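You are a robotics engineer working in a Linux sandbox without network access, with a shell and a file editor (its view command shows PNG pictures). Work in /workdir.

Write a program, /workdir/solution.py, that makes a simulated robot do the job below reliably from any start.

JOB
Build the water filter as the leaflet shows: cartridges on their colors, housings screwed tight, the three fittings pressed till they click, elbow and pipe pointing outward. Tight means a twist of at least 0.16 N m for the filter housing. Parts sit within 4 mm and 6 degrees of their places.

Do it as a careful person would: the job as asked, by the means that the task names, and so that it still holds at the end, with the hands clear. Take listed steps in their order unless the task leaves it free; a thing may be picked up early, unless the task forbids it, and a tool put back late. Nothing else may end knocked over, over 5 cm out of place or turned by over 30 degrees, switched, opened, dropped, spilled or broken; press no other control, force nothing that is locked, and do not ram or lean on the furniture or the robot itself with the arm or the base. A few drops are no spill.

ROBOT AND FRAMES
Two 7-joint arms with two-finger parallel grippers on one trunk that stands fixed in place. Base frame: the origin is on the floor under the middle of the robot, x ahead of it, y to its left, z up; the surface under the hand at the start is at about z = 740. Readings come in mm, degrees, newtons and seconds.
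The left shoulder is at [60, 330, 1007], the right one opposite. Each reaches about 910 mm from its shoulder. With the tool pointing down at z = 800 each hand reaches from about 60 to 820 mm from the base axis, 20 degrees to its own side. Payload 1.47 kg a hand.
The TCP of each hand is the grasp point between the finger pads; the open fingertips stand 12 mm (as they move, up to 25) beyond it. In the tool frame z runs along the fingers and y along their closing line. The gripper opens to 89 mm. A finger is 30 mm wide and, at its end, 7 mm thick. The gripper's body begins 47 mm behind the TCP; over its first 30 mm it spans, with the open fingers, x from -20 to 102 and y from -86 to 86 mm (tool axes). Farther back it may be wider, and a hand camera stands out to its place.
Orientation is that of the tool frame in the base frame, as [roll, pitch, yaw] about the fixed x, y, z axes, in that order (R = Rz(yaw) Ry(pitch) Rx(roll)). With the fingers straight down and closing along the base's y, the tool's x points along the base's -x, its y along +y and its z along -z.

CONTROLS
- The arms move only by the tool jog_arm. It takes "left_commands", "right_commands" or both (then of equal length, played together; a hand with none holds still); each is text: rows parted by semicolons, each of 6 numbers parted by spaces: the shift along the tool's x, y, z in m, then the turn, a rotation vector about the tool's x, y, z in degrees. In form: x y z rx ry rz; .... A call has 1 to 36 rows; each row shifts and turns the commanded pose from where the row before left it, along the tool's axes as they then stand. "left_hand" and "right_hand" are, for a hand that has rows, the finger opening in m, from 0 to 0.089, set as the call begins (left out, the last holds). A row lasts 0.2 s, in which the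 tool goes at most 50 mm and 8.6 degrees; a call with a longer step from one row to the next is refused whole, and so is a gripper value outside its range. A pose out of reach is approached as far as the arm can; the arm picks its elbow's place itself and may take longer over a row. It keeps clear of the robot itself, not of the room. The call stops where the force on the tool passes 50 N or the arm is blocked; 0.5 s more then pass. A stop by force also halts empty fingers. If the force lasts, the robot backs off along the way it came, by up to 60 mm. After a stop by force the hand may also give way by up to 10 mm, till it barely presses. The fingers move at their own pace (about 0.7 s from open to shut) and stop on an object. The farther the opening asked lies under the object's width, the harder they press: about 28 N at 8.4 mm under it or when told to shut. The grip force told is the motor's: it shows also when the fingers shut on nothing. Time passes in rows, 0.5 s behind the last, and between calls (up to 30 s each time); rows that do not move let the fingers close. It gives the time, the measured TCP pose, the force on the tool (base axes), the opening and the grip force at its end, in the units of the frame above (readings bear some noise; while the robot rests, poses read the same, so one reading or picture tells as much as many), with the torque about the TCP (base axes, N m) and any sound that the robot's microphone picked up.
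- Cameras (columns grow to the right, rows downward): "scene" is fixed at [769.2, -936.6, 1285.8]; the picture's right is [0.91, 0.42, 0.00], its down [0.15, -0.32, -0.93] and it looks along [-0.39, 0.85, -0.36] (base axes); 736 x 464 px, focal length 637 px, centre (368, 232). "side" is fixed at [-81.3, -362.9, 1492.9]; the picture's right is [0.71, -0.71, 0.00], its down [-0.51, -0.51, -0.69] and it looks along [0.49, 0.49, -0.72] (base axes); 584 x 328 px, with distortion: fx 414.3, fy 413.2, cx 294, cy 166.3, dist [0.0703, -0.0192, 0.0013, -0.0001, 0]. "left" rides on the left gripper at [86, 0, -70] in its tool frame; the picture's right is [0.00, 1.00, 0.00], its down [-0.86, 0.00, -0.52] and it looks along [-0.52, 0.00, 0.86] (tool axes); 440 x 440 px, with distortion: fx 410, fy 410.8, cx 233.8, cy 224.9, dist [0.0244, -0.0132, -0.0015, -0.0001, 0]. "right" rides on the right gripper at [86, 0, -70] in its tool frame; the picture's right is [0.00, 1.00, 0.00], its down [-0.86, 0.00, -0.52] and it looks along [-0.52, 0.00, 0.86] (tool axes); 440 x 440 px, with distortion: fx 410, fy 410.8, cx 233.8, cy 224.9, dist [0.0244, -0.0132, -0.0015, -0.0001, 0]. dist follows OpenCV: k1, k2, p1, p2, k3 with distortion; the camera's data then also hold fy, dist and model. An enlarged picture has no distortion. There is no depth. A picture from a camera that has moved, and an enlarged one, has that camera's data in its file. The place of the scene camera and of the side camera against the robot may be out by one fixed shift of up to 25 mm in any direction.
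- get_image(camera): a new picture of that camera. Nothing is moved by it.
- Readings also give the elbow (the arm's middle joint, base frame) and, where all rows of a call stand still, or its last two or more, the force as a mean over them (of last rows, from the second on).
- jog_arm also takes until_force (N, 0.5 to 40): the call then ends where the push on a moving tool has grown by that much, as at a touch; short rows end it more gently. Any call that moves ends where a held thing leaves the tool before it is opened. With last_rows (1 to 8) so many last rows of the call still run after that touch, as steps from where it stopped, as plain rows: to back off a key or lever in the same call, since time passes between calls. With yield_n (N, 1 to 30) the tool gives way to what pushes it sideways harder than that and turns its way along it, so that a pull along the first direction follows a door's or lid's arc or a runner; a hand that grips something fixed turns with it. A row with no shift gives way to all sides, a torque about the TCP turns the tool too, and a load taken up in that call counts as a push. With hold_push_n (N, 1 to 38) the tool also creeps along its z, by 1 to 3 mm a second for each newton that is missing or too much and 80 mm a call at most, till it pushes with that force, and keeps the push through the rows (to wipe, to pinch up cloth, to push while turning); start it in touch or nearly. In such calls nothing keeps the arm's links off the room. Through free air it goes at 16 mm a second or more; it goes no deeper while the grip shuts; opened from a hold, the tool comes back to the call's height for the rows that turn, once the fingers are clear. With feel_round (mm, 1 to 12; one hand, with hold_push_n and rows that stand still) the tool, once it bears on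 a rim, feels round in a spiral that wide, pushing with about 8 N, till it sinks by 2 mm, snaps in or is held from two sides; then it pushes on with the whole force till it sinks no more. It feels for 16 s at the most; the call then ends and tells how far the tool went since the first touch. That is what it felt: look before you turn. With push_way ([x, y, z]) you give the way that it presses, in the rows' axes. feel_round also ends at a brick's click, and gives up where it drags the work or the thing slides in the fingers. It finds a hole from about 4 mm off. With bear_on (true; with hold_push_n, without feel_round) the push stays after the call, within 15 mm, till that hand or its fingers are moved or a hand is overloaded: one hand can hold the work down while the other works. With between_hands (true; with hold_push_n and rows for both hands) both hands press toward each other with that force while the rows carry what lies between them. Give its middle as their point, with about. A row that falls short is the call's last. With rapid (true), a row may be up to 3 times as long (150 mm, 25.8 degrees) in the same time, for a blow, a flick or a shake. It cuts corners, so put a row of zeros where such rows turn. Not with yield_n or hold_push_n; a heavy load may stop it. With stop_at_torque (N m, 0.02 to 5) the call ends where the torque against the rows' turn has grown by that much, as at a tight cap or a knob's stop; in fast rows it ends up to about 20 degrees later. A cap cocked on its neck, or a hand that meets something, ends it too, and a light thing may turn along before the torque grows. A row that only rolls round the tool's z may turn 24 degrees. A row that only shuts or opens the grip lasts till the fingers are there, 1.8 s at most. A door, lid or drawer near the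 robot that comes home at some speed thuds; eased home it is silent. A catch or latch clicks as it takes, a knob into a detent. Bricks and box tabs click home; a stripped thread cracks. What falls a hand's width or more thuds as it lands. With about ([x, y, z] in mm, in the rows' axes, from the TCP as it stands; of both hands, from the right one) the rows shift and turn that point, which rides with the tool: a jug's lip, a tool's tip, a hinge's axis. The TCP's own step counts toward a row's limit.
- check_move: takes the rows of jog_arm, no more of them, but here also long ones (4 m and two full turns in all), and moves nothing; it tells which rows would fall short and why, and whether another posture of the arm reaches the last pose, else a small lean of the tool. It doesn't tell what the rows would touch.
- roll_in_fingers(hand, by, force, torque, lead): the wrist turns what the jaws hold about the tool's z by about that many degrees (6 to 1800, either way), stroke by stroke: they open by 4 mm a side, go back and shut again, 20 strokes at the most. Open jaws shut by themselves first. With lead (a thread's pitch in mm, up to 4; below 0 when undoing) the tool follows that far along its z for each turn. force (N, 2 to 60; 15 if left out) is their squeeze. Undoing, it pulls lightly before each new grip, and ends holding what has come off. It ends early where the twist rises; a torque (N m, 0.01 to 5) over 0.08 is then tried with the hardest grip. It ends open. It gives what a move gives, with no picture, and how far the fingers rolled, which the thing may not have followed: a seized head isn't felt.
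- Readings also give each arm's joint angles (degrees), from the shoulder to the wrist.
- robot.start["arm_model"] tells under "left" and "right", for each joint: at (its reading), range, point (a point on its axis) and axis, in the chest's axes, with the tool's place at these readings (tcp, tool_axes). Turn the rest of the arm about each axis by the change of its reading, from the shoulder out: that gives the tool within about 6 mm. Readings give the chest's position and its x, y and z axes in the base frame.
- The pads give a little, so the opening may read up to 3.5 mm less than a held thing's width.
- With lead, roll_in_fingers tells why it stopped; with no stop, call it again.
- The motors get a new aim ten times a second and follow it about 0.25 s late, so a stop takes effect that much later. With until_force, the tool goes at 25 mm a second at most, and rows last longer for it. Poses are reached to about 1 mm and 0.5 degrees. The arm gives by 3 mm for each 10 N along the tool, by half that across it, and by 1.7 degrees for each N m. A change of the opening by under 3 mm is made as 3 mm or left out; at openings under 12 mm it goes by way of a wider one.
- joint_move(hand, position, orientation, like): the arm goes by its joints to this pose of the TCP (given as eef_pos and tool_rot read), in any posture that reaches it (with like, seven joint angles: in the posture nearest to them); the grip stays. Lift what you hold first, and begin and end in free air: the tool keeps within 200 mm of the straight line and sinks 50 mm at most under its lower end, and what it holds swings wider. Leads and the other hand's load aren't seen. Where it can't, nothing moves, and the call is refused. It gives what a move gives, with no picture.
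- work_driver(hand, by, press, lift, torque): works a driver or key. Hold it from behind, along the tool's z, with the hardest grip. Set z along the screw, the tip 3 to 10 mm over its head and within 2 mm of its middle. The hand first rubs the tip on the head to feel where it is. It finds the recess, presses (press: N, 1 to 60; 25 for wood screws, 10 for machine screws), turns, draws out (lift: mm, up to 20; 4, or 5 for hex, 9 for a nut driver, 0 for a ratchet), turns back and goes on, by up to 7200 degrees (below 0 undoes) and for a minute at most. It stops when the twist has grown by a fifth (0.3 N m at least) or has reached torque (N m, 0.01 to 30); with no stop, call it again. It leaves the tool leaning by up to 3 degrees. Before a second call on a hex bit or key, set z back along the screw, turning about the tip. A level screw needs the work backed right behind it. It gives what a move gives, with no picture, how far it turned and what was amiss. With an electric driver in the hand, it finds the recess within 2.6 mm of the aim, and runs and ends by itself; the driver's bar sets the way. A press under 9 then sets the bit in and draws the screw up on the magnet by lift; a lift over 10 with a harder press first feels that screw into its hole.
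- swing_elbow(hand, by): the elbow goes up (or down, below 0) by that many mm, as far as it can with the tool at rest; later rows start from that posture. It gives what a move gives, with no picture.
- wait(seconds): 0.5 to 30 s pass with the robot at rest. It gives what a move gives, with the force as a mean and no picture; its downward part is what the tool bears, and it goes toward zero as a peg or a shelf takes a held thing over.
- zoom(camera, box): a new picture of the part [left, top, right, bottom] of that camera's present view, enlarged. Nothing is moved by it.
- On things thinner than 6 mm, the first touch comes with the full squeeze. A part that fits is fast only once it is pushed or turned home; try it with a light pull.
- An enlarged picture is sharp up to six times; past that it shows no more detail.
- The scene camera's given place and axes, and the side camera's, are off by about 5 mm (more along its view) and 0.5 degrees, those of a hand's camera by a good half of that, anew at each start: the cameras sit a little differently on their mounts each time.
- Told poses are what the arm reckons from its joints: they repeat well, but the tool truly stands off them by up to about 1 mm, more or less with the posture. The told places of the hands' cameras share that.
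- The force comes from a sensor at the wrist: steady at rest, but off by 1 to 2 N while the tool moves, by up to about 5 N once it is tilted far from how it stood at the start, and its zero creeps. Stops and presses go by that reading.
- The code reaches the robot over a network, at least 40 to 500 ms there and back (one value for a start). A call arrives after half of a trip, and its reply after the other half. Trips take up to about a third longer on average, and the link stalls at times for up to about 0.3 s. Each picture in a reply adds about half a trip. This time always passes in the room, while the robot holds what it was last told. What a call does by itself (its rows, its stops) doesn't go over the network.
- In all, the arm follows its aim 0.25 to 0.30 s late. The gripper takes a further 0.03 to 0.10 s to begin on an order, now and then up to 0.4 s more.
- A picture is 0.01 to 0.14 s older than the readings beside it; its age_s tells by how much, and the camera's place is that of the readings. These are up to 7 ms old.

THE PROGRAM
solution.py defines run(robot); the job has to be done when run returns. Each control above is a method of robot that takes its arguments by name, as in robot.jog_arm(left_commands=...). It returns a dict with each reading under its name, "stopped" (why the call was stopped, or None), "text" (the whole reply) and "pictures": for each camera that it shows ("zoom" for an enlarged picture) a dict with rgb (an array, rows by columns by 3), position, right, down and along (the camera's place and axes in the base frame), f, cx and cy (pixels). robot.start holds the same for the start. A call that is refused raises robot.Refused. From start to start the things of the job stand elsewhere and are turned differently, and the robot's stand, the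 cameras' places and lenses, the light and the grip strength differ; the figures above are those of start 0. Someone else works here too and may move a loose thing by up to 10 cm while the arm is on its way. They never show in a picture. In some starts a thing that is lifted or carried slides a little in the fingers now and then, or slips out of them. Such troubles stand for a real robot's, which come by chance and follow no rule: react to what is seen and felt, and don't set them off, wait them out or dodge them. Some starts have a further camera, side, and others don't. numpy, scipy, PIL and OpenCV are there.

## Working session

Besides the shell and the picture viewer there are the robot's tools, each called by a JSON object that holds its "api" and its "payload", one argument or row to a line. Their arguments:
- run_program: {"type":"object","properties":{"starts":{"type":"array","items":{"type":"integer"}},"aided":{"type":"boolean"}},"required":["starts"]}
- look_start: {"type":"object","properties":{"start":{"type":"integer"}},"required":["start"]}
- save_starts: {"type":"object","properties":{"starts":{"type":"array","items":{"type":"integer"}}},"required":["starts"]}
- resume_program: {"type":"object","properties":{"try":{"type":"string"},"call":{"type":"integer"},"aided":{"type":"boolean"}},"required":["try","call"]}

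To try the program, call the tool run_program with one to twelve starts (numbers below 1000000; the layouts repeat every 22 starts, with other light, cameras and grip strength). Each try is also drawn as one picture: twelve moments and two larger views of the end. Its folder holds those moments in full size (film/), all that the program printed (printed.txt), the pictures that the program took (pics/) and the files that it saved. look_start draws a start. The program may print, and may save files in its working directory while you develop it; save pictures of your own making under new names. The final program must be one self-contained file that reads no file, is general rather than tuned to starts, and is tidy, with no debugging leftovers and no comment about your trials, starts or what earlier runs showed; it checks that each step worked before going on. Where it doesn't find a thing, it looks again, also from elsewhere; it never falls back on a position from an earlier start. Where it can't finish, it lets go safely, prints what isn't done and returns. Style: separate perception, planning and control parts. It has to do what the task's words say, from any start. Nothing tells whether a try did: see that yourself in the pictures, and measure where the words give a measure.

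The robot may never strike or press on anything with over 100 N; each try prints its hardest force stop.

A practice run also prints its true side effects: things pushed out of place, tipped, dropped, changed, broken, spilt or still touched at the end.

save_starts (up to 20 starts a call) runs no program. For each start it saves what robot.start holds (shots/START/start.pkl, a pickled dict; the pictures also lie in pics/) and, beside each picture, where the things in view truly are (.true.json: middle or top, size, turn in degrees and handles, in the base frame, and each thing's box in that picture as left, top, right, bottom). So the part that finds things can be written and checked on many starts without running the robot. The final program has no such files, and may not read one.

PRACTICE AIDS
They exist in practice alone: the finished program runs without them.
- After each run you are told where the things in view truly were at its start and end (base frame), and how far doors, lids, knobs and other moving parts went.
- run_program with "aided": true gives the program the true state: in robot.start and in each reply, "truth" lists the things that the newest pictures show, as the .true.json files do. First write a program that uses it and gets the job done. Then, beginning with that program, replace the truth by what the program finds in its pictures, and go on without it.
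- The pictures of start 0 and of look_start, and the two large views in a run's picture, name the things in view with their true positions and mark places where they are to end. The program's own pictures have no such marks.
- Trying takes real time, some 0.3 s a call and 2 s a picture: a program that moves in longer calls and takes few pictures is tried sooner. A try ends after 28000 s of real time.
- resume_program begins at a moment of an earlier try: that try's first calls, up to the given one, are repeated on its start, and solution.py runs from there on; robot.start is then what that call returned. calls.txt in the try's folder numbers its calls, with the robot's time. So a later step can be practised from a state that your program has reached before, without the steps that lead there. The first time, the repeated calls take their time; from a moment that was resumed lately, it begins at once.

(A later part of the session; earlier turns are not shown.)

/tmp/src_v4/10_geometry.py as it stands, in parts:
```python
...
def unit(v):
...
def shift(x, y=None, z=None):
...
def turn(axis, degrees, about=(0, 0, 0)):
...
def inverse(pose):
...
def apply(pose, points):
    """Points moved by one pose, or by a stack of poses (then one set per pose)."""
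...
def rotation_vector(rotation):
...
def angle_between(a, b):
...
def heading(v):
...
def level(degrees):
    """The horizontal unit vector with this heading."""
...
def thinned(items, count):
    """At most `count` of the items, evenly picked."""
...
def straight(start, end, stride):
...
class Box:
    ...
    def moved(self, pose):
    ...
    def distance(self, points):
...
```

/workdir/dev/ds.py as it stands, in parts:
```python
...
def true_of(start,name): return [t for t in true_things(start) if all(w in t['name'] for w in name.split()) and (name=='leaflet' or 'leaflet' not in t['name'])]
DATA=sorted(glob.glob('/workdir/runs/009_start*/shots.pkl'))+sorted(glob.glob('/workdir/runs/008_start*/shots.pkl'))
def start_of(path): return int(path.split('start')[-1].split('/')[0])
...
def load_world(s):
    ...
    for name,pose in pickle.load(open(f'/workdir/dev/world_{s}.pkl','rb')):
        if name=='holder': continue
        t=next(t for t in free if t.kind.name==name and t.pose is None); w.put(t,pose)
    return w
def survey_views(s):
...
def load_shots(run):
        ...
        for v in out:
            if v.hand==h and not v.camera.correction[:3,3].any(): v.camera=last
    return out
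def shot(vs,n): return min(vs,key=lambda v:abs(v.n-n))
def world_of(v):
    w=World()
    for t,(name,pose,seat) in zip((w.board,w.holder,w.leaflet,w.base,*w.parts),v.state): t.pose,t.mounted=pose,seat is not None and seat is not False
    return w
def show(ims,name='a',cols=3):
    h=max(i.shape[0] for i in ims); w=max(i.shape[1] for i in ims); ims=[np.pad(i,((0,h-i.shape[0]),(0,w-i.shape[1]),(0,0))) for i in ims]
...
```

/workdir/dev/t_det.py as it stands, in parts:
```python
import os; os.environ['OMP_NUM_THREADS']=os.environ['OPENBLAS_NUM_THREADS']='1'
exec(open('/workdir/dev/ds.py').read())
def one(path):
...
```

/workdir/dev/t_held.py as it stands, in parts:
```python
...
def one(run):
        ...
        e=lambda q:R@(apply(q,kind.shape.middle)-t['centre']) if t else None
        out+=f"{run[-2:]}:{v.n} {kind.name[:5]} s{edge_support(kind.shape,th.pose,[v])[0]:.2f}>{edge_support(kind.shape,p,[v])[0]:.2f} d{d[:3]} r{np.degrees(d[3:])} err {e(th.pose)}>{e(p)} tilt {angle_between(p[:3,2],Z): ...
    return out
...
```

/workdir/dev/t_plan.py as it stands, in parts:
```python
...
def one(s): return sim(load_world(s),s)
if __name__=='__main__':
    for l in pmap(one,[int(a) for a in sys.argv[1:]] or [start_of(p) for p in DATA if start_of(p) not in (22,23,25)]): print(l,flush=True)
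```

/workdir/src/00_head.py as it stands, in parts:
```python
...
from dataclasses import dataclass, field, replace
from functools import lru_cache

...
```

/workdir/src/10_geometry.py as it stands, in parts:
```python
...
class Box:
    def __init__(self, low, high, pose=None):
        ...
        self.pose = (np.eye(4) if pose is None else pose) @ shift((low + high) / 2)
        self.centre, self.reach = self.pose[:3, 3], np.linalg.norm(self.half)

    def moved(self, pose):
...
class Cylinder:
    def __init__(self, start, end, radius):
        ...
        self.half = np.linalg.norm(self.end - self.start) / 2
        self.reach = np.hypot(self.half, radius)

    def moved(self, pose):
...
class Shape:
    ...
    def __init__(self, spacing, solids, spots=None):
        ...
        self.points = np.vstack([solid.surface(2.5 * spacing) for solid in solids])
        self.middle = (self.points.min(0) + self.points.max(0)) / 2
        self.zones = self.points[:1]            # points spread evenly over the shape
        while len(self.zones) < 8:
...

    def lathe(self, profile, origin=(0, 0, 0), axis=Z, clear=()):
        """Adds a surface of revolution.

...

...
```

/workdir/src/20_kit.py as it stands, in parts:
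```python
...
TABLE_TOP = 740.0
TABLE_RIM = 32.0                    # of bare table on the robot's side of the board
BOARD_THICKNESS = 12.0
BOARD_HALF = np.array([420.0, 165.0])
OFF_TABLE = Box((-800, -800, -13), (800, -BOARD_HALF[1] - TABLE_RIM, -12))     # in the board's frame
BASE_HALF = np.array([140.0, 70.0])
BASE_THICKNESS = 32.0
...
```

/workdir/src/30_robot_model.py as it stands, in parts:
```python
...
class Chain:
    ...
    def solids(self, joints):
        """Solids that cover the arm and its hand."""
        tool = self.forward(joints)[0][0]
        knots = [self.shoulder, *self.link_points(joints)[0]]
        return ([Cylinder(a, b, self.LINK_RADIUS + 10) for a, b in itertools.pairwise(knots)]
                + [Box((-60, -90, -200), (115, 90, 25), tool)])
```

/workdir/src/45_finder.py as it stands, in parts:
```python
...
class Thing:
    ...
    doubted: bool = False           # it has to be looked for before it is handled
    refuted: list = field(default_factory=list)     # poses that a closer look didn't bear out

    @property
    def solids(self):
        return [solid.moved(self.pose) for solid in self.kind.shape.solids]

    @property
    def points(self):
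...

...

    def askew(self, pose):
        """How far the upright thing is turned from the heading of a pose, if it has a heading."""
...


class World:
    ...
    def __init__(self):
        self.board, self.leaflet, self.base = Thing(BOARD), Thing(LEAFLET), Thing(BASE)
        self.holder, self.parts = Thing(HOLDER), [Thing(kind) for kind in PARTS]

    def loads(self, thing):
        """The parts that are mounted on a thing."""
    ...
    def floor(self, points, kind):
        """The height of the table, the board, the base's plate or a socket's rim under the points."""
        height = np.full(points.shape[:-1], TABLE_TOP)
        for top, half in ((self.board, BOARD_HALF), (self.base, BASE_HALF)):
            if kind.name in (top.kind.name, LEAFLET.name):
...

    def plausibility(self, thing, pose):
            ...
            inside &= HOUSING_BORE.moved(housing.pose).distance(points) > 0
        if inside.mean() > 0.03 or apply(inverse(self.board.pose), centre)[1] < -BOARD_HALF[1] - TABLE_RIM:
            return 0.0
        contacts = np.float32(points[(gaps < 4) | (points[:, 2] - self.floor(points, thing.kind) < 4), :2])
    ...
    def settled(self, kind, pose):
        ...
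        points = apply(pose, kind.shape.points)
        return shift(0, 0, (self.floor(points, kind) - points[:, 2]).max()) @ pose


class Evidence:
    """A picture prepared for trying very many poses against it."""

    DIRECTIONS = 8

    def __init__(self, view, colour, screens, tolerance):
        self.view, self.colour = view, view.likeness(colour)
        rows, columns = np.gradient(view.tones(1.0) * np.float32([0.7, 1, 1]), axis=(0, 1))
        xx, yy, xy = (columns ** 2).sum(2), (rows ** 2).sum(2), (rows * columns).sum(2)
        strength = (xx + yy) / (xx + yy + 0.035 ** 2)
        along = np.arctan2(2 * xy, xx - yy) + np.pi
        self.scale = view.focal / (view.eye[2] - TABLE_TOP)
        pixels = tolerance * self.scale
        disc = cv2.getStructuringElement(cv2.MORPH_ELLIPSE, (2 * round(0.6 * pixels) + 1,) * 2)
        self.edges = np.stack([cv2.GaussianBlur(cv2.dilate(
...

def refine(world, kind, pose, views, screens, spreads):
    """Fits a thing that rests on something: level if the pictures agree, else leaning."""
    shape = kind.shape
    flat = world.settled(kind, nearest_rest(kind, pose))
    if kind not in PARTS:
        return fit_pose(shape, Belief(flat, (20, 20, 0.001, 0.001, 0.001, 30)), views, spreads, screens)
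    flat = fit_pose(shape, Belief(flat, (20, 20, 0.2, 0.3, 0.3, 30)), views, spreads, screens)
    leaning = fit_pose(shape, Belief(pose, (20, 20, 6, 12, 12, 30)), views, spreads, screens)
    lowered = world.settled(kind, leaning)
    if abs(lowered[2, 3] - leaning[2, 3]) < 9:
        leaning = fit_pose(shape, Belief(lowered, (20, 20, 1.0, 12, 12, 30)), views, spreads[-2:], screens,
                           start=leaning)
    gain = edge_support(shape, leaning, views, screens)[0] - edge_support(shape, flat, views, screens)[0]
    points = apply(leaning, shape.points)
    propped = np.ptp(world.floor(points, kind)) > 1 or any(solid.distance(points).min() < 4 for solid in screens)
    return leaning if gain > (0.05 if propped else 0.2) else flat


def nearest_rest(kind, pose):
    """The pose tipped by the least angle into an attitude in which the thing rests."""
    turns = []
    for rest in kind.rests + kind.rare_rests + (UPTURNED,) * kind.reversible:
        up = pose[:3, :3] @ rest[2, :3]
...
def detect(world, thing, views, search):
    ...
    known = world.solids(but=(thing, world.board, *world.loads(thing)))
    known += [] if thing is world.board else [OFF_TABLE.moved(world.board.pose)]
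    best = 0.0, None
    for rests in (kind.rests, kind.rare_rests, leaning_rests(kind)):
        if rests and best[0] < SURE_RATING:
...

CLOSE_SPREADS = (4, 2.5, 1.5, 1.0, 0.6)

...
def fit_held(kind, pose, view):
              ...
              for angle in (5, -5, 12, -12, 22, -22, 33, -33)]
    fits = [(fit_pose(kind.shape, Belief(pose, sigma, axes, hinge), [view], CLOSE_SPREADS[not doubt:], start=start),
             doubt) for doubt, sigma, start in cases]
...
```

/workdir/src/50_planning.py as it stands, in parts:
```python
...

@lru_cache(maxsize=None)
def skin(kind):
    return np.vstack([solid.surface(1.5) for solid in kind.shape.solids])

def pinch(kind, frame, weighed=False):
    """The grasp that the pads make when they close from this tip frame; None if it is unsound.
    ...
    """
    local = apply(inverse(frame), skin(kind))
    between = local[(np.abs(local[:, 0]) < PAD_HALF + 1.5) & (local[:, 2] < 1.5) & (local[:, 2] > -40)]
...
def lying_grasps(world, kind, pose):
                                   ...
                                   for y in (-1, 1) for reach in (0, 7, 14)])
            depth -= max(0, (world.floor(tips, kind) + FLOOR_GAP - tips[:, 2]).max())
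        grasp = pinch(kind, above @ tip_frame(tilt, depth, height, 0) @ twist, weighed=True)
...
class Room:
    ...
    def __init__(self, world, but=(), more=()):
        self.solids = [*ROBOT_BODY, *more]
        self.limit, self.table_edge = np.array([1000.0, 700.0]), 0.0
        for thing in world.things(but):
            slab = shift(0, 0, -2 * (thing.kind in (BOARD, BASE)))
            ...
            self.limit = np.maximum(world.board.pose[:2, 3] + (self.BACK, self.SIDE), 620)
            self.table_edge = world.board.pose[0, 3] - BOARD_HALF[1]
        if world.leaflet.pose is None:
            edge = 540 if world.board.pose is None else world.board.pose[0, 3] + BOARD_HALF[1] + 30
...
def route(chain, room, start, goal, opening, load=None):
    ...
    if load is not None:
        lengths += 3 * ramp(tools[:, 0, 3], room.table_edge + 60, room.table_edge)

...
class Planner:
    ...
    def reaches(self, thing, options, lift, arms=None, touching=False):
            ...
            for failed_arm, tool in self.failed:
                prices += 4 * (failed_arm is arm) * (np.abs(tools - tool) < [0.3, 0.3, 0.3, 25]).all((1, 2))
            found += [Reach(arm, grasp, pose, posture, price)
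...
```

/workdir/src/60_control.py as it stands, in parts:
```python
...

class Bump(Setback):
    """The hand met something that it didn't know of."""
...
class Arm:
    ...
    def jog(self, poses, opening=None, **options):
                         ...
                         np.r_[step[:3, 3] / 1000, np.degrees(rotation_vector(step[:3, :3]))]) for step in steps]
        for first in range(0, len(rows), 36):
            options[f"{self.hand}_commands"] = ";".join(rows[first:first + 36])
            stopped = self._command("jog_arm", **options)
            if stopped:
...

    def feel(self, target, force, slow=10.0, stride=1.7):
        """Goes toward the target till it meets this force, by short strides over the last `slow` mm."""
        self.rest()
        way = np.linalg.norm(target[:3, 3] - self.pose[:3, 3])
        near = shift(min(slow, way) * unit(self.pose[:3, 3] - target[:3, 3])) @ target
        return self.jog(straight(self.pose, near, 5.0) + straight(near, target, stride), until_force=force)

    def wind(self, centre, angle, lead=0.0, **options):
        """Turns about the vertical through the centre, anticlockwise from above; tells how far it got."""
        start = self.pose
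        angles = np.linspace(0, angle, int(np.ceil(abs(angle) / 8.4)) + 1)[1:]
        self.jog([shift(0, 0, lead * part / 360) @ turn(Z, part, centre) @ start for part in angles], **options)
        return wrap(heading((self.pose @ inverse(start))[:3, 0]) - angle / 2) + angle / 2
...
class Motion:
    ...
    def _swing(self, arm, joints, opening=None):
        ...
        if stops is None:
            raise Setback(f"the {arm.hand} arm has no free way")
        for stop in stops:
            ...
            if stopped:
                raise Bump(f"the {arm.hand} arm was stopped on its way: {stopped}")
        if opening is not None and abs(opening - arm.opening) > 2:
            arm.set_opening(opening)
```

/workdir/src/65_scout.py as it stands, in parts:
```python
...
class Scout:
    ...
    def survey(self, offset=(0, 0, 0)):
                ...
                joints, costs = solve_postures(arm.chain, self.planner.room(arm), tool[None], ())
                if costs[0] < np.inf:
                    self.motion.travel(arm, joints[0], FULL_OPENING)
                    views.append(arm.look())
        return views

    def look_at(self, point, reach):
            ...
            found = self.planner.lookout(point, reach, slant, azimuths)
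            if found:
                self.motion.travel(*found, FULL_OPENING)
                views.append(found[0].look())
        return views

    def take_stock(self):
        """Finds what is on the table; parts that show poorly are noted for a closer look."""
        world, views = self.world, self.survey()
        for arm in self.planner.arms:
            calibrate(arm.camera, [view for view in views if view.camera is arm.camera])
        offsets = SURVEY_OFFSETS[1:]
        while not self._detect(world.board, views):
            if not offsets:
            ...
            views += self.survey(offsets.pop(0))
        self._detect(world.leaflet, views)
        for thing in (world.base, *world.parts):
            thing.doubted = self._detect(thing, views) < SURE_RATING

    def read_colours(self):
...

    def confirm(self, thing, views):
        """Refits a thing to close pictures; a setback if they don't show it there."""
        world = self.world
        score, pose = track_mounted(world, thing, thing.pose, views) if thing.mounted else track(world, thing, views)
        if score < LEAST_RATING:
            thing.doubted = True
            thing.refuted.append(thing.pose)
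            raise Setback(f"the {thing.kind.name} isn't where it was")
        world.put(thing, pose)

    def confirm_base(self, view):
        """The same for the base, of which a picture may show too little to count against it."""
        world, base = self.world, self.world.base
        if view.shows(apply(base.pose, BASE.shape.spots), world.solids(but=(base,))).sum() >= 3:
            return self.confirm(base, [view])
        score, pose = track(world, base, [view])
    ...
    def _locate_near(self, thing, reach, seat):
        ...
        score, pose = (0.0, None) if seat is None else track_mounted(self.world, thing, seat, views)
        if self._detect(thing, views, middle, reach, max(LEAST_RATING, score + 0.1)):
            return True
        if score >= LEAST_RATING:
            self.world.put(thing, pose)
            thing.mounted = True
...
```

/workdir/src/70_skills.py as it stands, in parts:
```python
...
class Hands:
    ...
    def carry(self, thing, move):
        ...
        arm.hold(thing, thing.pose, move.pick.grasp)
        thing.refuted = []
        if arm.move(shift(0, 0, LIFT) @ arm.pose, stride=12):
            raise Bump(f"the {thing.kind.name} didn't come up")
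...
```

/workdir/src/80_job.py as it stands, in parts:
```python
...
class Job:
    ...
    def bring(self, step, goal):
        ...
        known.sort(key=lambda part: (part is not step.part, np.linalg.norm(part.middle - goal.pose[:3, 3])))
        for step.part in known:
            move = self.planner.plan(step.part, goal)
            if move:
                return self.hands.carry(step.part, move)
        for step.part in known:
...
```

```bash
cd /workdir; cat dev/t_det.py; cat > /tmp/e2.py <<'E'
import sys; sys.path.insert(0,'/workdir/dev'); from ed import *
sub('20','''TABLE_RIM = 32.0                    # of bare table on the robot's side of the board
''','')
sub('20','''OFF_TABLE = Box((-800, -800, -13), (800, -BOARD_HALF[1] - TABLE_RIM, -12))     # in the board's frame
''','')
sub('45','''        self.holder, self.parts = Thing(HOLDER), [Thing(kind) for kind in PARTS]
''','''        self.holder, self.parts = Thing(HOLDER), [Thing(kind) for kind in PARTS]
        self.table_edge = 0.0       # the x at which the table begins
''')
sub('45','''        """The height of the table, the board, the base's plate or a socket's rim under the points."""
        height = np.full(points.shape[:-1], TABLE_TOP)
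''','''        """The height of the table, the board, the base's plate or a socket's rim under the points."""
        height = np.where(points[..., 0] < self.table_edge, TABLE_TOP - 60, TABLE_TOP)
''')
sub('45','''        if inside.mean() > 0.03 or apply(inverse(self.board.pose), centre)[1] < -BOARD_HALF[1] - TABLE_RIM:
''','''        if inside.mean() > 0.03 or centre[0] < self.table_edge - 3:
''')
sub('45','''        return shift(0, 0, (self.floor(points, kind) - points[:, 2]).max()) @ pose
''','''        return shift(0, 0, (self.floor(points, kind) - points[:, 2]).max()) @ pose

    def straddles(self, kind, pose):
        """Whether the thing lies across a step."""
        return np.ptp(self.floor(apply(pose, kind.shape.points), kind)) > 1

    def tipped(self, kind, pose):
        """The pose into which a part that lies across a step is tilted by its weight."""
        centre = apply(pose, kind.shape.centroid)
        for span in (21, 7, 2.3, 0.8):
            angles = np.linspace(-span, span, 5)
            poses = np.array([turn(X, a, centre) @ turn(Y, b, centre) @ pose for a in angles for b in angles])
            points = apply(poses, thinned(kind.shape.skin, 1500))
            rises = (self.floor(points, kind) - points[..., 2]).max(1)
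            pose = poses[rises.argmin()]
        return shift(0, 0, rises.min()) @ pose
''')
cut('45','def refine(world','def nearest_rest','''def refine(world, kind, pose, views, screens, spreads):
    """Fits a thing that rests on something: as its weight lays it if the pictures agree, else leaning."""
    def fit(resting, sink, lean, rounds=len(spreads), start=None):
        belief = Belief(resting, (20, 20, sink, lean, lean, 30))
        return fit_pose(kind.shape, belief, views, spreads[-rounds:], screens, start)

    flat = world.settled(kind, nearest_rest(kind, pose))
    if kind not in PARTS:
        return fit(flat, 0.001, 0.001)
    leaning = fit(pose, 6, 12)
    lowered = world.settled(kind, leaning)
    if abs(lowered[2, 3] - leaning[2, 3]) < 9:
        leaning = fit(lowered, 1.0, 12, 2, leaning)
    points, straddles = apply(leaning, kind.shape.points), world.straddles(kind, leaning)
    propped = straddles or any(solid.distance(points).min() < 4 for solid in screens)
    fits = [(leaning, 0.0), (fit(flat, 0.2, 0.3), 0.05 if propped else 0.2)]
    if straddles:
        fits.append((fit(world.tipped(kind, fit(world.tipped(kind, pose), 0.7, 2)), 0.7, 2, 3), 0.07))
    return max(fits, key=lambda entry: edge_support(kind.shape, entry[0], views, screens)[0] + entry[1])[0]


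''')
sub('45','''    known += [] if thing is world.board else [OFF_TABLE.moved(world.board.pose)]
''','''    known.append(Box((-500, -1000, TABLE_TOP - 1), (world.table_edge, 1000, TABLE_TOP)))
''')
sub('45','''CLOSE_SPREADS = (''','''def find_table_edge(board, views):
    """The x of the table's near edge: where the pictures change most on the way off the board."""
    found = []
    for view, along in itertools.product(views, range(-400, 401, 50)):
        start = apply(board, (along, -BOARD_HALF[1] - 7, -BOARD_THICKNESS))
        strip = start - np.arange(0, 70, 0.5)[:, None, None] * X + np.arange(-10, 11, 2)[:, None] * Y
        if view.shows(strip.reshape(-1, 3)).all():
            profile = sample(view.tones(1.0), view.project(strip)[0]).mean(1)
            found.append(strip[2 + np.linalg.norm(profile[4:] - profile[:-4], axis=1).argmax(), 0, 0])
    return float(np.median(found or [board[0, 3] - BOARD_HALF[1] - 30]))


CLOSE_SPREADS = (''')
sub('65','''        self._detect(world.leaflet, views)
''','''        world.table_edge = find_table_edge(world.board.pose, views)
        self._detect(world.leaflet, views)
''')
sub('65','''            thing.doubted = self._detect(thing, views) < SURE_RATING
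''','''            thing.doubted = self._detect(thing, views) < SURE_RATING or world.straddles(thing.kind, thing.pose)
''')
sub('10','''        self.middle = (self.points.min(0) + self.points.max(0)) / 2
''','''        self.skin = np.vstack([solid.surface(0.75 * spacing) for solid in solids])
        self.middle = (self.points.min(0) + self.points.max(0)) / 2
        self.centroid = np.average([solid.centre for solid in solids], 0, [solid.volume for solid in solids])
''')
sub('10','''        self.centre, self.reach = self.pose[:3, 3], np.linalg.norm(self.half)
''','''        self.centre, self.reach, self.volume = self.pose[:3, 3], np.linalg.norm(self.half), 8 * self.half.prod()
''')
sub('10','''        self.reach = np.hypot(self.half, radius)
''','''        self.reach, self.volume = np.hypot(self.half, radius), 2 * np.pi * radius ** 2 * self.half
''')
sub('10',"self.skin = np.vstack([solid.surface(0.75 * spacing) for solid in solids])\n        ","")
sub('10','''    def lathe(self, profile''','''    @cached_property
    def skin(self):
        """Points that cover the solids closely."""
        return np.vstack([solid.surface(1.5) for solid in self.solids])

    def lathe(self, profile''')
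sub('00','from functools import lru_cache','from functools import cached_property, lru_cache')
cut('50','@lru_cache(maxsize=None)\ndef skin','def pinch','')
sub('50','skin(kind))','kind.shape.skin)')
sub('50','''            depth -= max(0, (world.floor(tips, kind) + FLOOR_GAP - tips[:, 2]).max())''','''            depth -= max(0, (world.floor(tips, kind).clip(TABLE_TOP) + FLOOR_GAP - tips[:, 2]).max())''')
sub('50','''        self.limit, self.table_edge = np.array([1000.0, 700.0]), 0.0
''','''        self.limit, self.table_edge = np.array([1000.0, 700.0]), world.table_edge
''')
sub('50','''            self.table_edge = world.board.pose[0, 3] - BOARD_HALF[1]
''','')
sub('50','room.table_edge + 60, room.table_edge)','room.table_edge + 90, room.table_edge + 30)')
E
python3 /tmp/e2.py; grep -n "TABLE_RIM\|OFF_TABLE\|skin" src/*.py dev/*.py
```

```text
import os; os.environ['OMP_NUM_THREADS']=os.environ['OPENBLAS_NUM_THREADS']='1'
exec(open('/workdir/dev/ds.py').read())
def one(path):
    s=start_of(path); vs,cams=load_views(path); vs=[v for v in vs if v.tag=='survey']; t0=time.time()
    for h in HANDS: calibrate(cams[h],[v for v in vs if v.hand==h])
    w=World(); line=f'{s}: '
    for th in (w.board,w.leaflet,w.base,*w.parts):
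        r,pose=detect(w,th,vs,search_area(w,th))
        if pose is None: line+=f'{th.kind.name[:3]} NONE!! '; continue
        w.put(th,pose)
        tr=true_of(s,th.kind.name); ref=th.middle if th.kind is not LEAFLET else apply(pose,[0,96,0])
        e=min([np.linalg.norm((ref-t['centre'])[:2 if th.kind not in PARTS else 3]) for t in tr] or [-1])
        line+=f'{th.kind.name[:3]} {r:.2f}/{e:.0f}{"!!" if e>5 else ""} ' if (r<.55 or e>5) else ''
    pickle.dump([(t.kind.name,t.pose) for t in w.things()],open(f'/workdir/dev/world_{s}.pkl','wb'))
    return line+f' t={time.time()-t0:.0f}'
sel=[p for p in DATA if len(sys.argv)<2 or str(start_of(p)) in sys.argv[1:]]
for l in pmap(one,sel): print(l,flush=True)
src/10_geometry.py:190:    def skin(self):
src/45_finder.py:120:            points = apply(poses, thinned(kind.shape.skin, 1500))
src/50_planning.py:41:    local = apply(inverse(frame), kind.shape.skin)
```

```bash
cd /workdir; cat > dev/t_det2.py <<'E'
import os; os.environ['OMP_NUM_THREADS']=os.environ['OPENBLAS_NUM_THREADS']='1'
exec(open('/workdir/dev/ds.py').read())
def one(run):
    s=int(run.split('start')[1]); vs=load_shots(run)[:8]; t0=time.time()
    w=World(); line=f'{s}(L{s%22}): '
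    for th in (w.board,w.leaflet,w.base,*w.parts):
        r,pose=detect(w,th,vs,search_area(w,th))
        if pose is None: line+=f'{th.kind.name[:3]} NONE!! '; continue
        w.put(th,pose)
        if th is w.board: w.table_edge=find_table_edge(pose,vs); line+=f'edge{w.table_edge:.0f} '
        tr=true_of(s,th.kind.name); ref=th.middle if th.kind is not LEAFLET else apply(pose,[0,96,0])
        if not tr: continue
        t=min(tr,key=lambda t:np.linalg.norm((ref-t['centre'])[:2])); e=np.linalg.norm((ref-t['centre'])[:2 if th.kind not in PARTS else 3])
        a=angle_between(pose[:3,2],Z); et=min(abs(a-t['tilt']),abs(180-a-t['tilt']) if th.kind.reversible else 999) if th.kind in PARTS else 0
        st=th.kind in PARTS and w.straddles(th.kind,pose)
        line+=f'{th.kind.name[:3]}{"^"*bool(st)} {r:.2f}/{e:.0f}mm/{et:.0f}d{"!!" if e>5 or et>6 else ""} ' if (r<.55 or e>5 or et>4 or st) else ''
    pickle.dump([(t.kind.name,t.pose) for t in w.things()]+[('edge',w.table_edge)],open(f'/workdir/dev/world_{s}.pkl','wb'))
    return line+f' t={time.time()-t0:.0f}'
if __name__=='__main__':
    runs=[os.path.basename(r) for p in sys.argv[1:] for r in sorted(glob.glob('/workdir/runs/'+p))]
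    for l in pmap(one,runs): print(l,flush=True)
E
python3 - <<'E'
s=open('/workdir/dev/ds.py').read()
s=s.replace("        if name=='holder': continue\n","        if name=='holder': continue\n        if name=='edge': w.table_edge=pose; continue\n")
s=s.replace("t.pose,t.mounted=pose,seat is not None and seat is not False\n","t.pose,t.mounted=pose,seat is not None and seat is not False\n    w.table_edge=getattr(v,'edge',0.0)\n")
s=s.replace("            if v.hand==h and not v.camera.correction[:3,3].any(): v.camera=last\n","            if v.hand==h and not v.camera.correction[:3,3].any(): v.camera=last\n    B=out[-1].state[0][1]; e=find_table_edge(B,out[:8]) if B is not None else 0.0\n    for v in out: v.edge=e\n")
open('/workdir/dev/ds.py','w').write(s)
E
time python3 dev/t_det2.py '01[568]*'
```

```text
3(L3): edge383 hou^ 0.75/2mm/0d hou^ 0.72/3mm/1d elb^ 0.75/3mm/0d  t=74
4(L4): edge382 boa 0.54/4mm/0d hou^ 0.78/2mm/0d hou^ 0.73/3mm/0d ora^ 0.83/2mm/1d pip^ 0.50/4mm/5d  t=55
5(L5): edge312 boa 0.52/2mm/0d hou^ 0.71/1mm/0d hou^ 0.65/2mm/0d elb^ 0.73/1mm/1d pip^ 0.51/2mm/2d  t=63
6(L6): edge311 boa 0.54/2mm/0d hou^ 0.74/2mm/0d hou^ 0.73/1mm/0d hou^ 0.72/1mm/0d whi^ 0.70/1mm/0d pip^ 0.59/1mm/0d  t=59
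66(L0): edge234 boa 0.53/0mm/0d hou^ 0.68/1mm/0d hou^ 0.67/1mm/0d kno^ 0.69/1mm/1d bla^ 0.67/1mm/0d pip^ 0.52/4mm/2d  t=67
67(L1): edge234 boa 0.54/1mm/0d hou^ 0.75/1mm/0d hou^ 0.73/1mm/1d ora^ 0.76/1mm/0d whi^ 0.68/1mm/0d  t=64
68(L2): edge285 boa 0.46/2mm/0d hou^ 0.69/1mm/0d hou^ 0.67/1mm/0d elb^ 0.73/1mm/0d ora^ 0.74/1mm/1d bla^ 0.62/0mm/0d pip^ 0.51/2mm/4d  t=78
73(L7): edge285 hou^ 0.73/1mm/1d hou^ 0.67/1mm/0d hou^ 0.64/2mm/0d kno 0.69/1mm/180d!! pip^ 0.45/1mm/1d  t=82
74(L8): edge313 hou^ 0.75/1mm/0d kno 0.52/1mm/0d bla^ 0.53/1mm/0d pip^ 0.71/3mm/0d  t=56
75(L9): edge386 boa 0.54/2mm/0d hou^ 0.61/2mm/0d kno^ 0.75/3mm/3d elb^ 0.74/1mm/1d whi^ 0.60/2mm/1d pip 0.45/4mm/0d  t=73
76(L10): edge287 hou^ 0.60/1mm/0d pip^ 0.59/0mm/0d  t=61
77(L11): edge314 hou^ 0.68/1mm/0d bla^ 0.53/2mm/0d whi^ 0.69/1mm/0d pip^ 0.51/3mm/1d  t=60
78(L12): edge234 boa 0.51/2mm/0d lea 0.50/2mm/0d hou^ 0.69/1mm/0d hou^ 0.69/1mm/0d hou^ 0.64/2mm/0d  t=60
79(L13): edge384 boa 0.44/2mm/0d hou^ 0.73/3mm/0d hou^ 0.72/2mm/0d bla^ 0.64/2mm/1d whi 0.52/4mm/0d pip 0.55/3mm/0d  t=77
80(L14): edge286 hou^ 0.75/1mm/0d elb^ 0.75/1mm/0d  t=73
81(L15): edge382 boa 0.41/3mm/0d kno 0.61/3mm/90d!! elb^ 0.58/2mm/0d ora^ 0.78/2mm/1d pip^ 0.70/4mm/2d  t=65
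real	9m18.060s
user	17m41.282s
sys	0m2.939s
```

```bash
cd /workdir; python3 - <<'E'
import sys; sys.path.insert(0,'/workdir/dev'); from ed import *
sub('65','or world.straddles(thing.kind, thing.pose)','or thing.leans')
sub('45','''    def askew(self, pose):''','''    @property
    def leans(self):
        return mismatch(self.kind, self.pose, nearest_rest(self.kind, self.pose)) > 2.5

    def askew(self, pose):''')
E
cat > dev/t_rival.py <<'E'
import os; os.environ['OMP_NUM_THREADS']=os.environ['OPENBLAS_NUM_THREADS']='1'
exec(open('/workdir/dev/t_held.py').read().split('def one')[0])
def err(kind,p,t):
    if not t or p is None: return '?'
    a=angle_between(p[:3,2],Z); et=min(abs(a-t['tilt']),abs(180-a-t['tilt']) if kind.reversible else 999)
    return f"{np.linalg.norm(apply(p,kind.shape.middle)-t['centre']):.0f}mm/{et:.0f}d"
def one(run):
    out=[]; T=[]
    for v in load_shots(run):
        if v.tag!='approach': continue
        w=world_of(v); tcp=apply(v.tool,APPROACH*Z); th=min([p for p in w.parts if p.pose is not None],key=lambda p:(np.linalg.norm(p.points-tcp,axis=1).min()-8*(p.kind is HOUSING))); kind=th.kind
        if th.mounted or kind is RISER: continue
        t=truth_near(v,kind,th.pose); r,p=track(w,th,[v]); t0=time.time()
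        r1,p1=detect(w,th,[v],search_area(w,th,th.middle,25)); T.append(time.time()-t0)
        if (p1 is not None and mismatch(kind,p,p1)>4 and r1>r-.03) or r<.45: out.append(f"{run[1:3]}_{run.split('start')[1]}:{v.n} {kind.name[:5]} track {r:.2f} {err(kind,p,t)} rival {r1:.2f} {err(kind,p1,t)} apart {p1 is not None and mismatch(kind,p,p1):.0f}")
    return out+[f'  n{len(T)} t{np.mean(T):.1f}/{max(T):.1f}']
for o in pmap(one,[os.path.basename(r) for r in sorted(glob.glob('/workdir/runs/'+sys.argv[1]))]):
    for l in o: print(l,flush=True)
E
time python3 dev/t_rival.py '01[568]*'
```

```text
  n11 t1.6/2.7
  n10 t1.6/2.8
  n12 t1.5/2.5
  n13 t1.8/2.4
  n10 t1.8/2.5
16_67:95 white track 0.33 1mm/0d rival 0.35 1mm/1d apart 2
  n11 t1.6/3.8
16_68:508 pipe track 0.42 1mm/3d rival 0.51 12mm/0d apart 29
16_68:511 pipe track 0.41 1mm/4d rival 0.43 17mm/2d apart 31
  n12 t2.5/6.5
16_73:348 knob track 0.58 3mm/180d rival 0.70 1mm/0d apart 24
  n12 t1.5/2.5
16_74:170 housi track 0.38 4mm/4d rival 0.60 1mm/0d apart 113
16_74:356 housi track 0.41 3mm/0d rival 0.62 0mm/0d apart 6
  n12 t2.0/6.8
16_75:389 knob track 0.64 3mm/11d rival 0.65 7mm/2d apart 6
16_75:512 pipe track 0.41 2mm/0d rival 0.44 7mm/10d apart 19
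  n10 t2.0/4.1
18_76:575 pipe track 0.44 8mm/2d rival 0.38 37mm/15d apart 148
18_76:579 pipe track 0.29 10mm/0d rival 0.43 36mm/10d apart 147
  n13 t2.9/7.5
  n9 t1.7/2.6
18_78:530 pipe track 0.42 3mm/0d rival 0.45 2mm/0d apart 2
  n10 t1.7/3.2
18_79:106 white track 0.41 3mm/0d rival 0.49 2mm/0d apart 2
18_79:126 white track 0.38 3mm/0d rival 0.38 3mm/0d apart 0
  n11 t1.8/3.8
  n10 t1.5/2.4
18_81:455 knob track 0.49 2mm/90d rival 0.60 1mm/6d apart 17
18_81:607 pipe track 0.50 2mm/4d rival 0.77 2mm/0d apart 7
  n15 t1.7/2.6
real	3m12.796s
user	5m51.709s
sys	0m1.932s
```

```bash
cd /workdir; cat > /tmp/e3.py <<'E'
import sys; sys.path.insert(0,'/workdir/dev'); from ed import *
sub('45','''    refuted: list =''','''    inspected: bool = False         # it has been looked at from two sides since it was last handled
    refuted: list =''')
cut('65','    def confirm(self, thing, views):','    def confirm_base','''    def confirm(self, thing, views):
        """Refits a thing to close pictures; a setback if they don't show it there, or in that attitude."""
        world, kind = self.world, thing.kind
        score, pose = track_mounted(world, thing, thing.pose, views) if thing.mounted else track(world, thing, views)
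        thing.doubted = True
        if score < LEAST_RATING * (0.75 if thing.inspected else 1):
            thing.refuted.append(thing.pose)
            raise Setback(f"the {kind.name} isn't where it was")
        if kind in PARTS and not (thing.mounted or thing.inspected):
            merit, rival = detect(world, thing, views, search_area(world, thing, thing.middle, 25))
            if merit > score + 0.06 and mismatch(kind, pose, rival) > 4:
                raise Setback(f"the {kind.name} needs a second look")
        world.put(thing, pose)

''')
sub('65','''max(LEAST_RATING, score + 0.1)):
            return True
''','''max(LEAST_RATING, score + 0.1)):
            thing.inspected = thing.kind in PARTS
            return True
''')
sub('70','''        thing.refuted = []
''','''        thing.refuted, thing.inspected = [], False
''')
sub('80','''        for step.part in known:
            push = ''','''        for step.part in known:
            if not step.part.inspected:
                return self.scout.locate(step.part, goal.pose)
            push = ''')
sub('60','''        for first in range(0, len(rows), 36):
            options[f"{self.hand}_commands"] = ";".join(rows[first:first + 36])
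''','''        for end in reversed(range(len(rows), 0, -36)):
            options[f"{self.hand}_commands"] = ";".join(rows[max(end - 36, 0):end])
''')
cut('60','    def feel(self','    def wind','''    def feel(self, target, force, slow=10.0, stride=1.7):
        """Goes toward the target till it meets this force, by short strides over the last `slow` mm.

        Tells whether it met the force.
        """
        self.rest()
        idle, way = self.force, np.linalg.norm(target[:3, 3] - self.pose[:3, 3])
        near = shift(min(slow, way) * unit(self.pose[:3, 3] - target[:3, 3])) @ target
        stopped = self.jog(straight(self.pose, near, 5.0) + straight(near, target, stride), until_force=force)
        return bool(stopped) or np.linalg.norm(self.force - idle) > 0.8 * force

''')
sub('45','''    fits = [(fit_pose(kind.shape, Belief(pose, sigma, axes, hinge)''','''    cases += [(0.17, (10, 0.6, 10, 0.6, 15, 3), shift(axes @ (aside, 0, way)) @ turn(closing, angle, pads) @ pose)
              for aside, way, angle in itertools.product((-7, 7), (-7, 7, 18), (-16, 0, 16))]
    fits = [(fit_pose(kind.shape, Belief(pose, sigma, axes, hinge)''')
E
python3 /tmp/e3.py; cat > dev/x_chk.py <<'E'
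def run(robot):
    job=restore(robot,'018_start76',435); arm=job.rig.arms[1]; other=job.rig.arms[0]
    print(arm.pose[:3,3],np.degrees(arm.joints),other.pose[:3,3],np.degrees(other.joints))
    def rows(poses):
        steps=[inverse(a)@b for a,b in itertools.pairwise([arm.pose,*poses])]
        return ';'.join(' '.join(f'{n:.6f}' for n in np.r_[s[:3,3]/1000,np.degrees(rotation_vector(s[:3,:3]))]) for s in steps)
    for d in ((0,0,-160),(0,40,0),(-40,0,0),(0,-40,-160),(40,0,-160)):
        r=robot.check_move(right_commands=rows(straight(arm.pose,shift(d)@arm.pose,20))); print(d,r['text'][:420].replace('\n',' '))
    room=job.planner.room(arm); L=arm.chain.link_points(arm.joints)[0]
    print([ (round(min(s.distance(p) for s in room.solids[2:17])),round(min(s.distance(p) for s in ROBOT_BODY))) for p in L]); print(L.round().tolist())
    print(other.chain.link_points(other.joints)[0].round().tolist())
E
python3 dev/lib.py dev/debug.py dev/resume.py dev/x_chk.py
cat > /tmp/t3.py <<'E'
exec(open('/workdir/dev/t_held.py').read().split('def one')[0])
vs=load_shots('018_start76'); W=load_world(76); p0=W.parts[-1].pose
for n in (575,579,596,609):
    v=shot(vs,n); w=world_of(v); th=w.parts[-1]; th.pose=p0; t=truth_near(v,PIPE,p0)
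    r,p=track(w,th,[v]); print(n,f'{r:.2f}',apply(p,PIPE.shape.middle)-t['centre'],f'{angle_between(p[:3,2],Z):.0f}',t['tilt'],f'prior rating {rating(PIPE,p0,[v]):.2f}')
for a,b in ((583,586),(589,592),(600,603)):
    V=[shot(vs,a),shot(vs,b)]; w=world_of(V[0]); th=w.parts[-1]; r,p=detect(w,th,V,search_area(w,th,th.middle,150)); print(a,f'{r:.2f}',apply(p,PIPE.shape.middle)-t['centre'],f'{angle_between(p[:3,2],Z):.0f}')
for n in (621,628,637):
    v=shot(vs,n); w=world_of(v); th=w.parts[-1]; t=truth_near(v,PIPE,th.pose); t0=time.time(); p=fit_held(PIPE,th.pose,v); print(n,f'{edge_support(PIPE.shape,p,[v])[0]:.2f}',apply(p,PIPE.shape.middle)-t['centre'],f'{angle_between(p[:3,2],Z):.0f}',t['tilt'],time.time()-t0)
E
python3 /tmp/t3.py
```

```text
2667 lines
575 0.63 [-0.5 -1.1  0.5] 78 78 prior rating 0.46
579 0.57 [-0.5 -0.7  0.3] 78 78 prior rating 0.40
596 0.64 [-0.3 -1.   0.7] 78 78 prior rating 0.46
609 0.65 [-0.5 -0.4  0.3] 77 78 prior rating 0.51
583 0.42 [0.1 3.1 7.9] 94
589 0.55 [-0.1 -0.  -0.1] 78
600 0.54 [-0.3 -0.1  0.1] 79
621 0.65 [ 1.5  3.4 -1.4] 15 16 0.5296273231506348
628 0.55 [10.1 14.7  8.6] 13 14 0.4786036014556885
637 0.48 [ 7.5 10.5  1.6] 27 14 0.49703025817871094
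```

{"api": "resume_program", "payload": {
  "try": "018_start76",
  "call": 435,
  "aided": true
}}

```text
start 76: the program ran to its end; ended at 894 s after 5 calls; force stops 0; side effects: none; picture: runs/019_start76/film.png
truly, at the start (base frame, mm): water filter base middle [443.0, 64.0, 774.0], turned 82.0 degrees; riser tube middle [588.0, -161.0, 786.0], turned -91.0 degrees; white sediment cartridge middle [613.0, 445.0, 792.0], turned -82.0 degrees; riser tube middle [518.0, -160.0, 786.0], turned -91.0 degrees; black carbon cartridge middle [623.0, 68.0, 792.0], turned -152.0 degrees; riser tube middle [448.0, -159.0, 786.0], turned -91.0 degrees; orange mineral cartridge middle [576.0, 291.0, 792.0], turned -145.0 degrees; filter housing middle [442.0, 259.0, 780.0], turned -90.0 degrees; filter housing middle [589.0, 178.0, 780.0], turned 139.0 degrees; filter housing middle [593.0, -333.0, 780.0], turned -22.0 degrees; inlet elbow middle [356.0, 267.0, 762.0], turned -73.0 degrees; red flow knob middle [508.0, -360.0, 764.0], turned 154.0 degrees; outlet pipe middle [313.0, -150.0, 753.0], turned 85.0 degrees; green kit board middle [480.0, 45.0, 757.0], turned -91.0 degrees; water filter leaflet middle [784.0, -16.0, 873.0], turned -84.0 degrees
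truly, at the end (base frame, mm): water filter base middle [443.0, 64.0, 774.0], turned 82.0 degrees; riser tube middle [430.0, 154.0, 802.0], turned -72.0 degrees; white sediment cartridge middle [406.0, -20.0, 824.0], turned 170.0 degrees; riser tube middle [418.0, 68.0, 802.0], turned -26.0 degrees; black carbon cartridge middle [417.0, 67.0, 824.0], turned -129.0 degrees; riser tube middle [405.0, -19.0, 802.0], turned -68.0 degrees; orange mineral cartridge middle [430.0, 154.0, 824.0], turned -153.0 degrees; filter housing middle [417.0, 68.0, 839.0], turned 95.0 degrees; filter housing middle [405.0, -19.0, 839.0], turned 111.0 degrees; filter housing middle [430.0, 155.0, 839.0], turned 61.0 degrees; inlet elbow middle [356.0, 267.0, 762.0], turned -73.0 degrees; red flow knob middle [489.0, 57.0, 796.0], turned 159.0 degrees; outlet pipe middle [312.0, -150.0, 753.0], turned 85.0 degrees; green kit board middle [480.0, 45.0, 757.0], turned -91.0 degrees
[296.7 252.6 982.9] [ 85.1  17.5  -6.  105.6 -63.7  49.6 104.2] [ 290.3  440.3 1121.9] [-24.9 -41.4  -0.4 126.4  -0.2  95.2  -0.2]
(0, 0, -160) right hand would fall short: row 1, 2, 3, 4, 5, 6, 7, 8 (row 1: the arm would meet the other arm; short by 20.0 mm and 0.0 degrees; no clear posture reaches the last pose from here; it does with the tool turned by [9.0, 3.0, 12.0] degrees about the base axes)
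(0, 40, 0) right hand would fall short: row 1, 2, 3 (row 1: the arm would meet the other arm; short by 13.0 mm and 0.0 degrees; no clear posture reaches the last pose from here; it does with the tool turned by [9.0, 3.0, 12.0] degrees about the base axes)
(-40, 0, 0) right hand would fall short: row 1, 2 (row 1: the arm would meet the other arm; short by 20.0 mm and 0.0 degrees; no clear posture reaches the last pose from here; it does with the tool turned by [9.0, 3.0, 12.0] degrees about the base axes)
(0, -40, -160) right hand would fall short: row 1, 2, 3, 4, 5, 6, 7, 8, 9 (row 1: the arm would meet the other arm; short by 18.0 mm and 0.0 degrees; another posture of the arm reaches the last pose)
(40, 0, -160) right hand would fall short: row 1, 2, 3, 4, 5, 6, 7, 8, 9 (row 1: the arm would meet the other arm; short by 18.0 mm and 0.0 degrees; no clear posture reaches the last pose from here; it does with the tool turned by [9.0, 3.0, 12.0] degrees about the base axes)
[(408, 274), (460, 245), (445, 217), (411, 192), (364, 163), (319, 149), (276, 155), (233, 165), (192, 179), (153, 205), (128, 245), (105, 287), (92, 251)]
[[64.0, -296.0, 1073.0], [69.0, -262.0, 1139.0], [73.0, -227.0, 1205.0], [77.0, -193.0, 1271.0], [88.0, -139.0, 1250.0], [99.0, -85.0, 1230.0], [110.0, -32.0, 1210.0], [120.0, 22.0, 1190.0], [131.0, 76.0, 1169.0], [142.0, 130.0, 1149.0], [163.0, 175.0, 1112.0], [183.0, 219.0, 1075.0], [145.0, 208.0, 1106.0]]
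[[25.0, 314.0, 1071.0], [-10.0, 298.0, 1134.0], [-45.0, 282.0, 1198.0], [-80.0, 265.0, 1261.0], [-30.0, 289.0, 1279.0], [21.0, 313.0, 1297.0], [71.0, 337.0, 1315.0], [122.0, 361.0, 1333.0], [172.0, 384.0, 1351.0], [222.0, 408.0, 1368.0], [257.0, 424.0, 1320.0], [291.0, 440.0, 1271.0], [291.0, 441.0, 1321.0]]
```

```bash
cd /workdir; cat > /tmp/e4.py <<'E'
import sys; sys.path.insert(0,'/workdir/dev'); from ed import *
sub('30','''        """Solids that cover the arm and its hand."""''','''        """Solids that cover the arm and its hand, with the room that the robot keeps around them."""''')
sub('30','knots = [self.shoulder, *self.link_points(joints)[0]]','knots = [self.shoulder - 210 * Z, self.shoulder, *self.link_points(joints)[0]]')
sub('30','Cylinder(a, b, self.LINK_RADIUS + 10)','Cylinder(a, b, self.LINK_RADIUS + 55)')
sub('60','''class Bump(Setback):''','''class OutOfReach(Setback):
    """The arm can't get to a posture."""


class Bump(Setback):''')
sub('60','''            raise Setback(f"the {arm.hand} arm has no free way")''','''            raise OutOfReach(f"the {arm.hand} arm has no free way")''')
sub('60','''                raise Bump(f"the {arm.hand} arm was stopped on its way: {stopped}")
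''','''                raise Bump(f"the {arm.hand} arm was stopped on its way: {stopped}")
            if np.linalg.norm((arm.pose - arm.chain.forward(stop)[0][0])[:3, 3]) > 12:
                raise OutOfReach(f"the {arm.hand} arm fell short")
''')
sub('65','''                if costs[0] < np.inf:
                    self.motion.travel(arm, joints[0], FULL_OPENING)
                    views.append(arm.look())
''','''                if costs[0] < np.inf:
                    views += self._views_from(arm, joints[0])
''')
sub('65','''            if found:
                self.motion.travel(*found, FULL_OPENING)
                views.append(found[0].look())
        return views
''','''            if found:
                views += self._views_from(*found)
        return views

    def _views_from(self, arm, joints):
        """A picture from this posture, or none if the arm doesn't get there."""
        try:
            self.motion.travel(arm, joints, FULL_OPENING)
        except OutOfReach:
            return []
        return [arm.look()]
''')
sub('50','''(np.abs(tools - tool) < [0.3, 0.3, 0.3, 25]).all((1, 2))''','''(np.abs(tools - tool)[:, :3, 2:] < [0.25, 25]).all((1, 2))''')
E
python3 /tmp/e4.py; cat > /tmp/t4.py <<'E'
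exec(open('/workdir/dev/t_held.py').read().split('def one')[0])
vs=load_shots('018_start76')
V=[shot(vs,583),shot(vs,586)]; w=world_of(V[0]); th=w.parts[-1]; t=truth_near(V[0],PIPE,th.pose)
kind,screens=w.appearance(th); known=w.solids(but=(th,w.board))+[Box((-500,-1000,739),(w.table_edge,1000,740))]
s=search_area(w,th,th.middle,150)
def d(p): return f"{apply(p,PIPE.shape.middle)-t['centre']} {angle_between(p[:3,2],Z):.0f} h{heading(p[:3,2]):.0f}"
for rests in (kind.rests,leaning_rests(kind)):
  for p in propose(w,kind,rests,V,s,known)[:7]:
    q=refine(w,kind,p,V,screens,(4.5,3,2,1.2,1)); print(d(p),'| tip',d(w.tipped(kind,p)),'|',d(q),f'{rating(kind,q,V,screens):.2f} {w.plausibility(th,q):.2f}')
print(PIPE.shape.centroid)
E
python3 /tmp/t4.py
```

```text
[ 3.3  1.2 -4. ] 94 h-10 | tip [2.7 1.8 0.4] 78 h-7 | [-0.1  2.7  0.4] 78 h-4 0.41 1.00
[ 2.6 -4.  -4. ] 94 h-0 | tip [ 2.  -3.6  1.1] 79 h3 | [ 0.4 -4.2  0.8] 79 h3 0.37 1.00
[ 0.8  5.8 -4. ] 94 h-20 | tip [-0.1  6.9 -4. ] 68 h-15 | [ 0.2  7.3 -3.6] 70 h-16 0.32 1.00
[ 5.6 -4.   8. ] 94 h-0 | tip [ 5.  -3.6  1.2] 78 h3 | [ 3.1 -4.2  1.1] 79 h4 0.35 1.00
[ 4.8 -6.8  8. ] 94 h10 | tip [ 4.7 -6.7  1.9] 79 h11 | [ 3.6 -6.6  7.9] 94 h8 0.32 1.00
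[ 4.1  9.7 -4. ] 94 h-30 | tip [ 3.8 10.1  0.5] 79 h-29 | [-0.2 10.2 -0.1] 72 h-27 0.26 1.00
[21.6 29.4 -4. ] 94 h-80 | tip [21.6 29.4  2.3] 86 h-80 | [20.5 31.5  2.3] 87 h-80 0.22 1.00
[ 5.8  1.3 14.6] 112 h-10 | tip [6.1 1.6 1.8] 80 h-8 | [0.9 2.7 0.3] 78 h-7 0.41 1.00
[2.3 4.8 7.8] 94 h-10 | tip [4.1 5.  0.4] 79 h-14 | [0.1 3.8 7.9] 94 h-6 0.40 1.00
[ 0.3 -2.5  6.5] 94 h-0 | tip [-1.5  0.   0.6] 79 h5 | [-2.8  2.   0.4] 78 h2 0.33 1.00
[ 2.  -0.5  7.8] 94 h-0 | tip [ 4.  -0.2  0.9] 78 h-5 | [-0.1  0.   0.3] 79 h-4 0.52 1.00
[ 6.3  6.  14.6] 112 h-20 | tip [6.6 6.2 0.7] 79 h-18 | [4.1 5.8 7.9] 94 h-17 0.32 1.00
[-5.4  4.2 13.2] 76 h-10 | tip [-6.4  5.4 -5.9] 58 h-0 | [-2.5  2.9 -0.7] 76 h1 0.33 1.00
[2.4 9.6 7.8] 94 h-20 | tip [ 4.1  9.7 -0.1] 78 h-24 | [ 1.5  8.5 -2.3] 75 h-19 0.30 1.00
[ 7.4  0.  53.2]
```

```bash
cd /workdir; cat > /tmp/e5.py <<'E'
import sys; sys.path.insert(0,'/workdir/dev'); from ed import *
cut('45','    best = 0.0, None\n    for rests in','def find_table_edge','''
    def best_of(best, poses):
        for pose in poses:
            pose = refine(world, kind, pose, views, screens, (1.5 * search.step, 3, 2, 1.2, 1))
            score = rating(kind, pose, views, screens) * world.plausibility(thing, pose)
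            best = max(best, (score, pose), key=lambda entry: entry[0])
        return best

    best = 0.0, None
    for rests in (kind.rests, kind.rare_rests, leaning_rests(kind)):
        if rests and best[0] < SURE_RATING:
            earlier, best = best, best_of(best, propose(world, kind, rests, views, search, known))
            while earlier[0] + 0.02 < best[0] < 0.7:
                earlier, best = best, best_of(best, jostled(kind, best[1]))
        if rests is kind.rare_rests and best[0] >= LEAST_RATING:
            search = search.around(apply(best[1], kind.shape.middle), 70)
    return best


def jostled(kind, pose):
    """Poses a little beside this one, from which a fit that got stuck may do better."""
    middle = apply(pose, kind.shape.middle)
    return [shift(2.5 * level(way)) @ turn(Z, angle, middle) @ pose
            for way, angle in zip(range(0, 360, 45), itertools.cycle((4, -4, 0)))]


''')
E
python3 /tmp/e5.py; cat > /tmp/t5.py <<'E'
import os; os.environ['OMP_NUM_THREADS']=os.environ['OPENBLAS_NUM_THREADS']='1'
exec(open('/workdir/dev/t_held.py').read().split('def one')[0])
def one(run):
    s=int(run.split('start')[1]); A=load_shots(run); vs=A[:8]; w=load_world(s); th=w.parts[-1]; th.pose=None; t0=time.time()
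    def d(r,p,t): return f"{r:.2f} {np.linalg.norm(apply(p,PIPE.shape.middle)-t['centre']):.0f}mm {angle_between(p[:3,2],Z)-t['tilt']:.0f}d"
    r,p=detect(w,th,vs,search_area(w,th)); out=f"{s}: {d(r,p,true_of(s,'pipe')[0])} t{time.time()-t0:.0f}"
    L=[v for v in A if v.tag=='locate']
    for V in zip(L[::2],L[1::2]):
        w=world_of(V[0]); th=w.parts[-1]
        if th.pose is None or np.linalg.norm(V[0].project(th.middle)[0]-V[0].centre)>25: continue
        t=truth_near(V[0],PIPE,th.pose); t0=time.time(); r,p=detect(w,th,list(V),search_area(w,th,th.middle,150)); out+=f" | {V[0].n}: {d(r,p,t) if t and p is not None else r} t{time.time()-t0:.0f}"
    return out
for l in pmap(one,[os.path.basename(r) for r in sorted(glob.glob('/workdir/runs/01[568]*'))]): print(l,flush=True)
E
time python3 /tmp/t5.py
```

```text
3: 0.60 3mm -0d t16
4: 0.55 3mm 0d t14
5: 0.58 1mm 0d t19
6: 0.59 1mm -1d t14
66: 0.55 2mm -1d t22
67: 0.58 3mm 0d t16
68: 0.51 2mm -4d t16 | 36: 0.57 2mm -5d t7
73: 0.46 1mm -0d t28 | 35: 0.65 1mm -0d t6
74: 0.71 3mm 0d t11
75: 0.46 5mm 0d t24 | 89: 0.66 0mm -0d t4 | 523: 0.65 7mm 2d t5
76: 0.59 0mm -1d t14 | 583: 0.53 3mm 4d t9 | 589: 0.56 0mm 2d t7 | 600: 0.54 0mm 1d t8 | 649: 0.61 2mm -0d t5
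77: 0.51 3mm -1d t13
78: 0.56 4mm 0d t12
79: 0.63 2mm -0d t15
80: 0.55 2mm -0d t14
81: 0.70 4mm -2d t12 | 622: 0.74 4mm 0d t4
real	2m42.713s
user	5m12.864s
sys	0m1.552s
```

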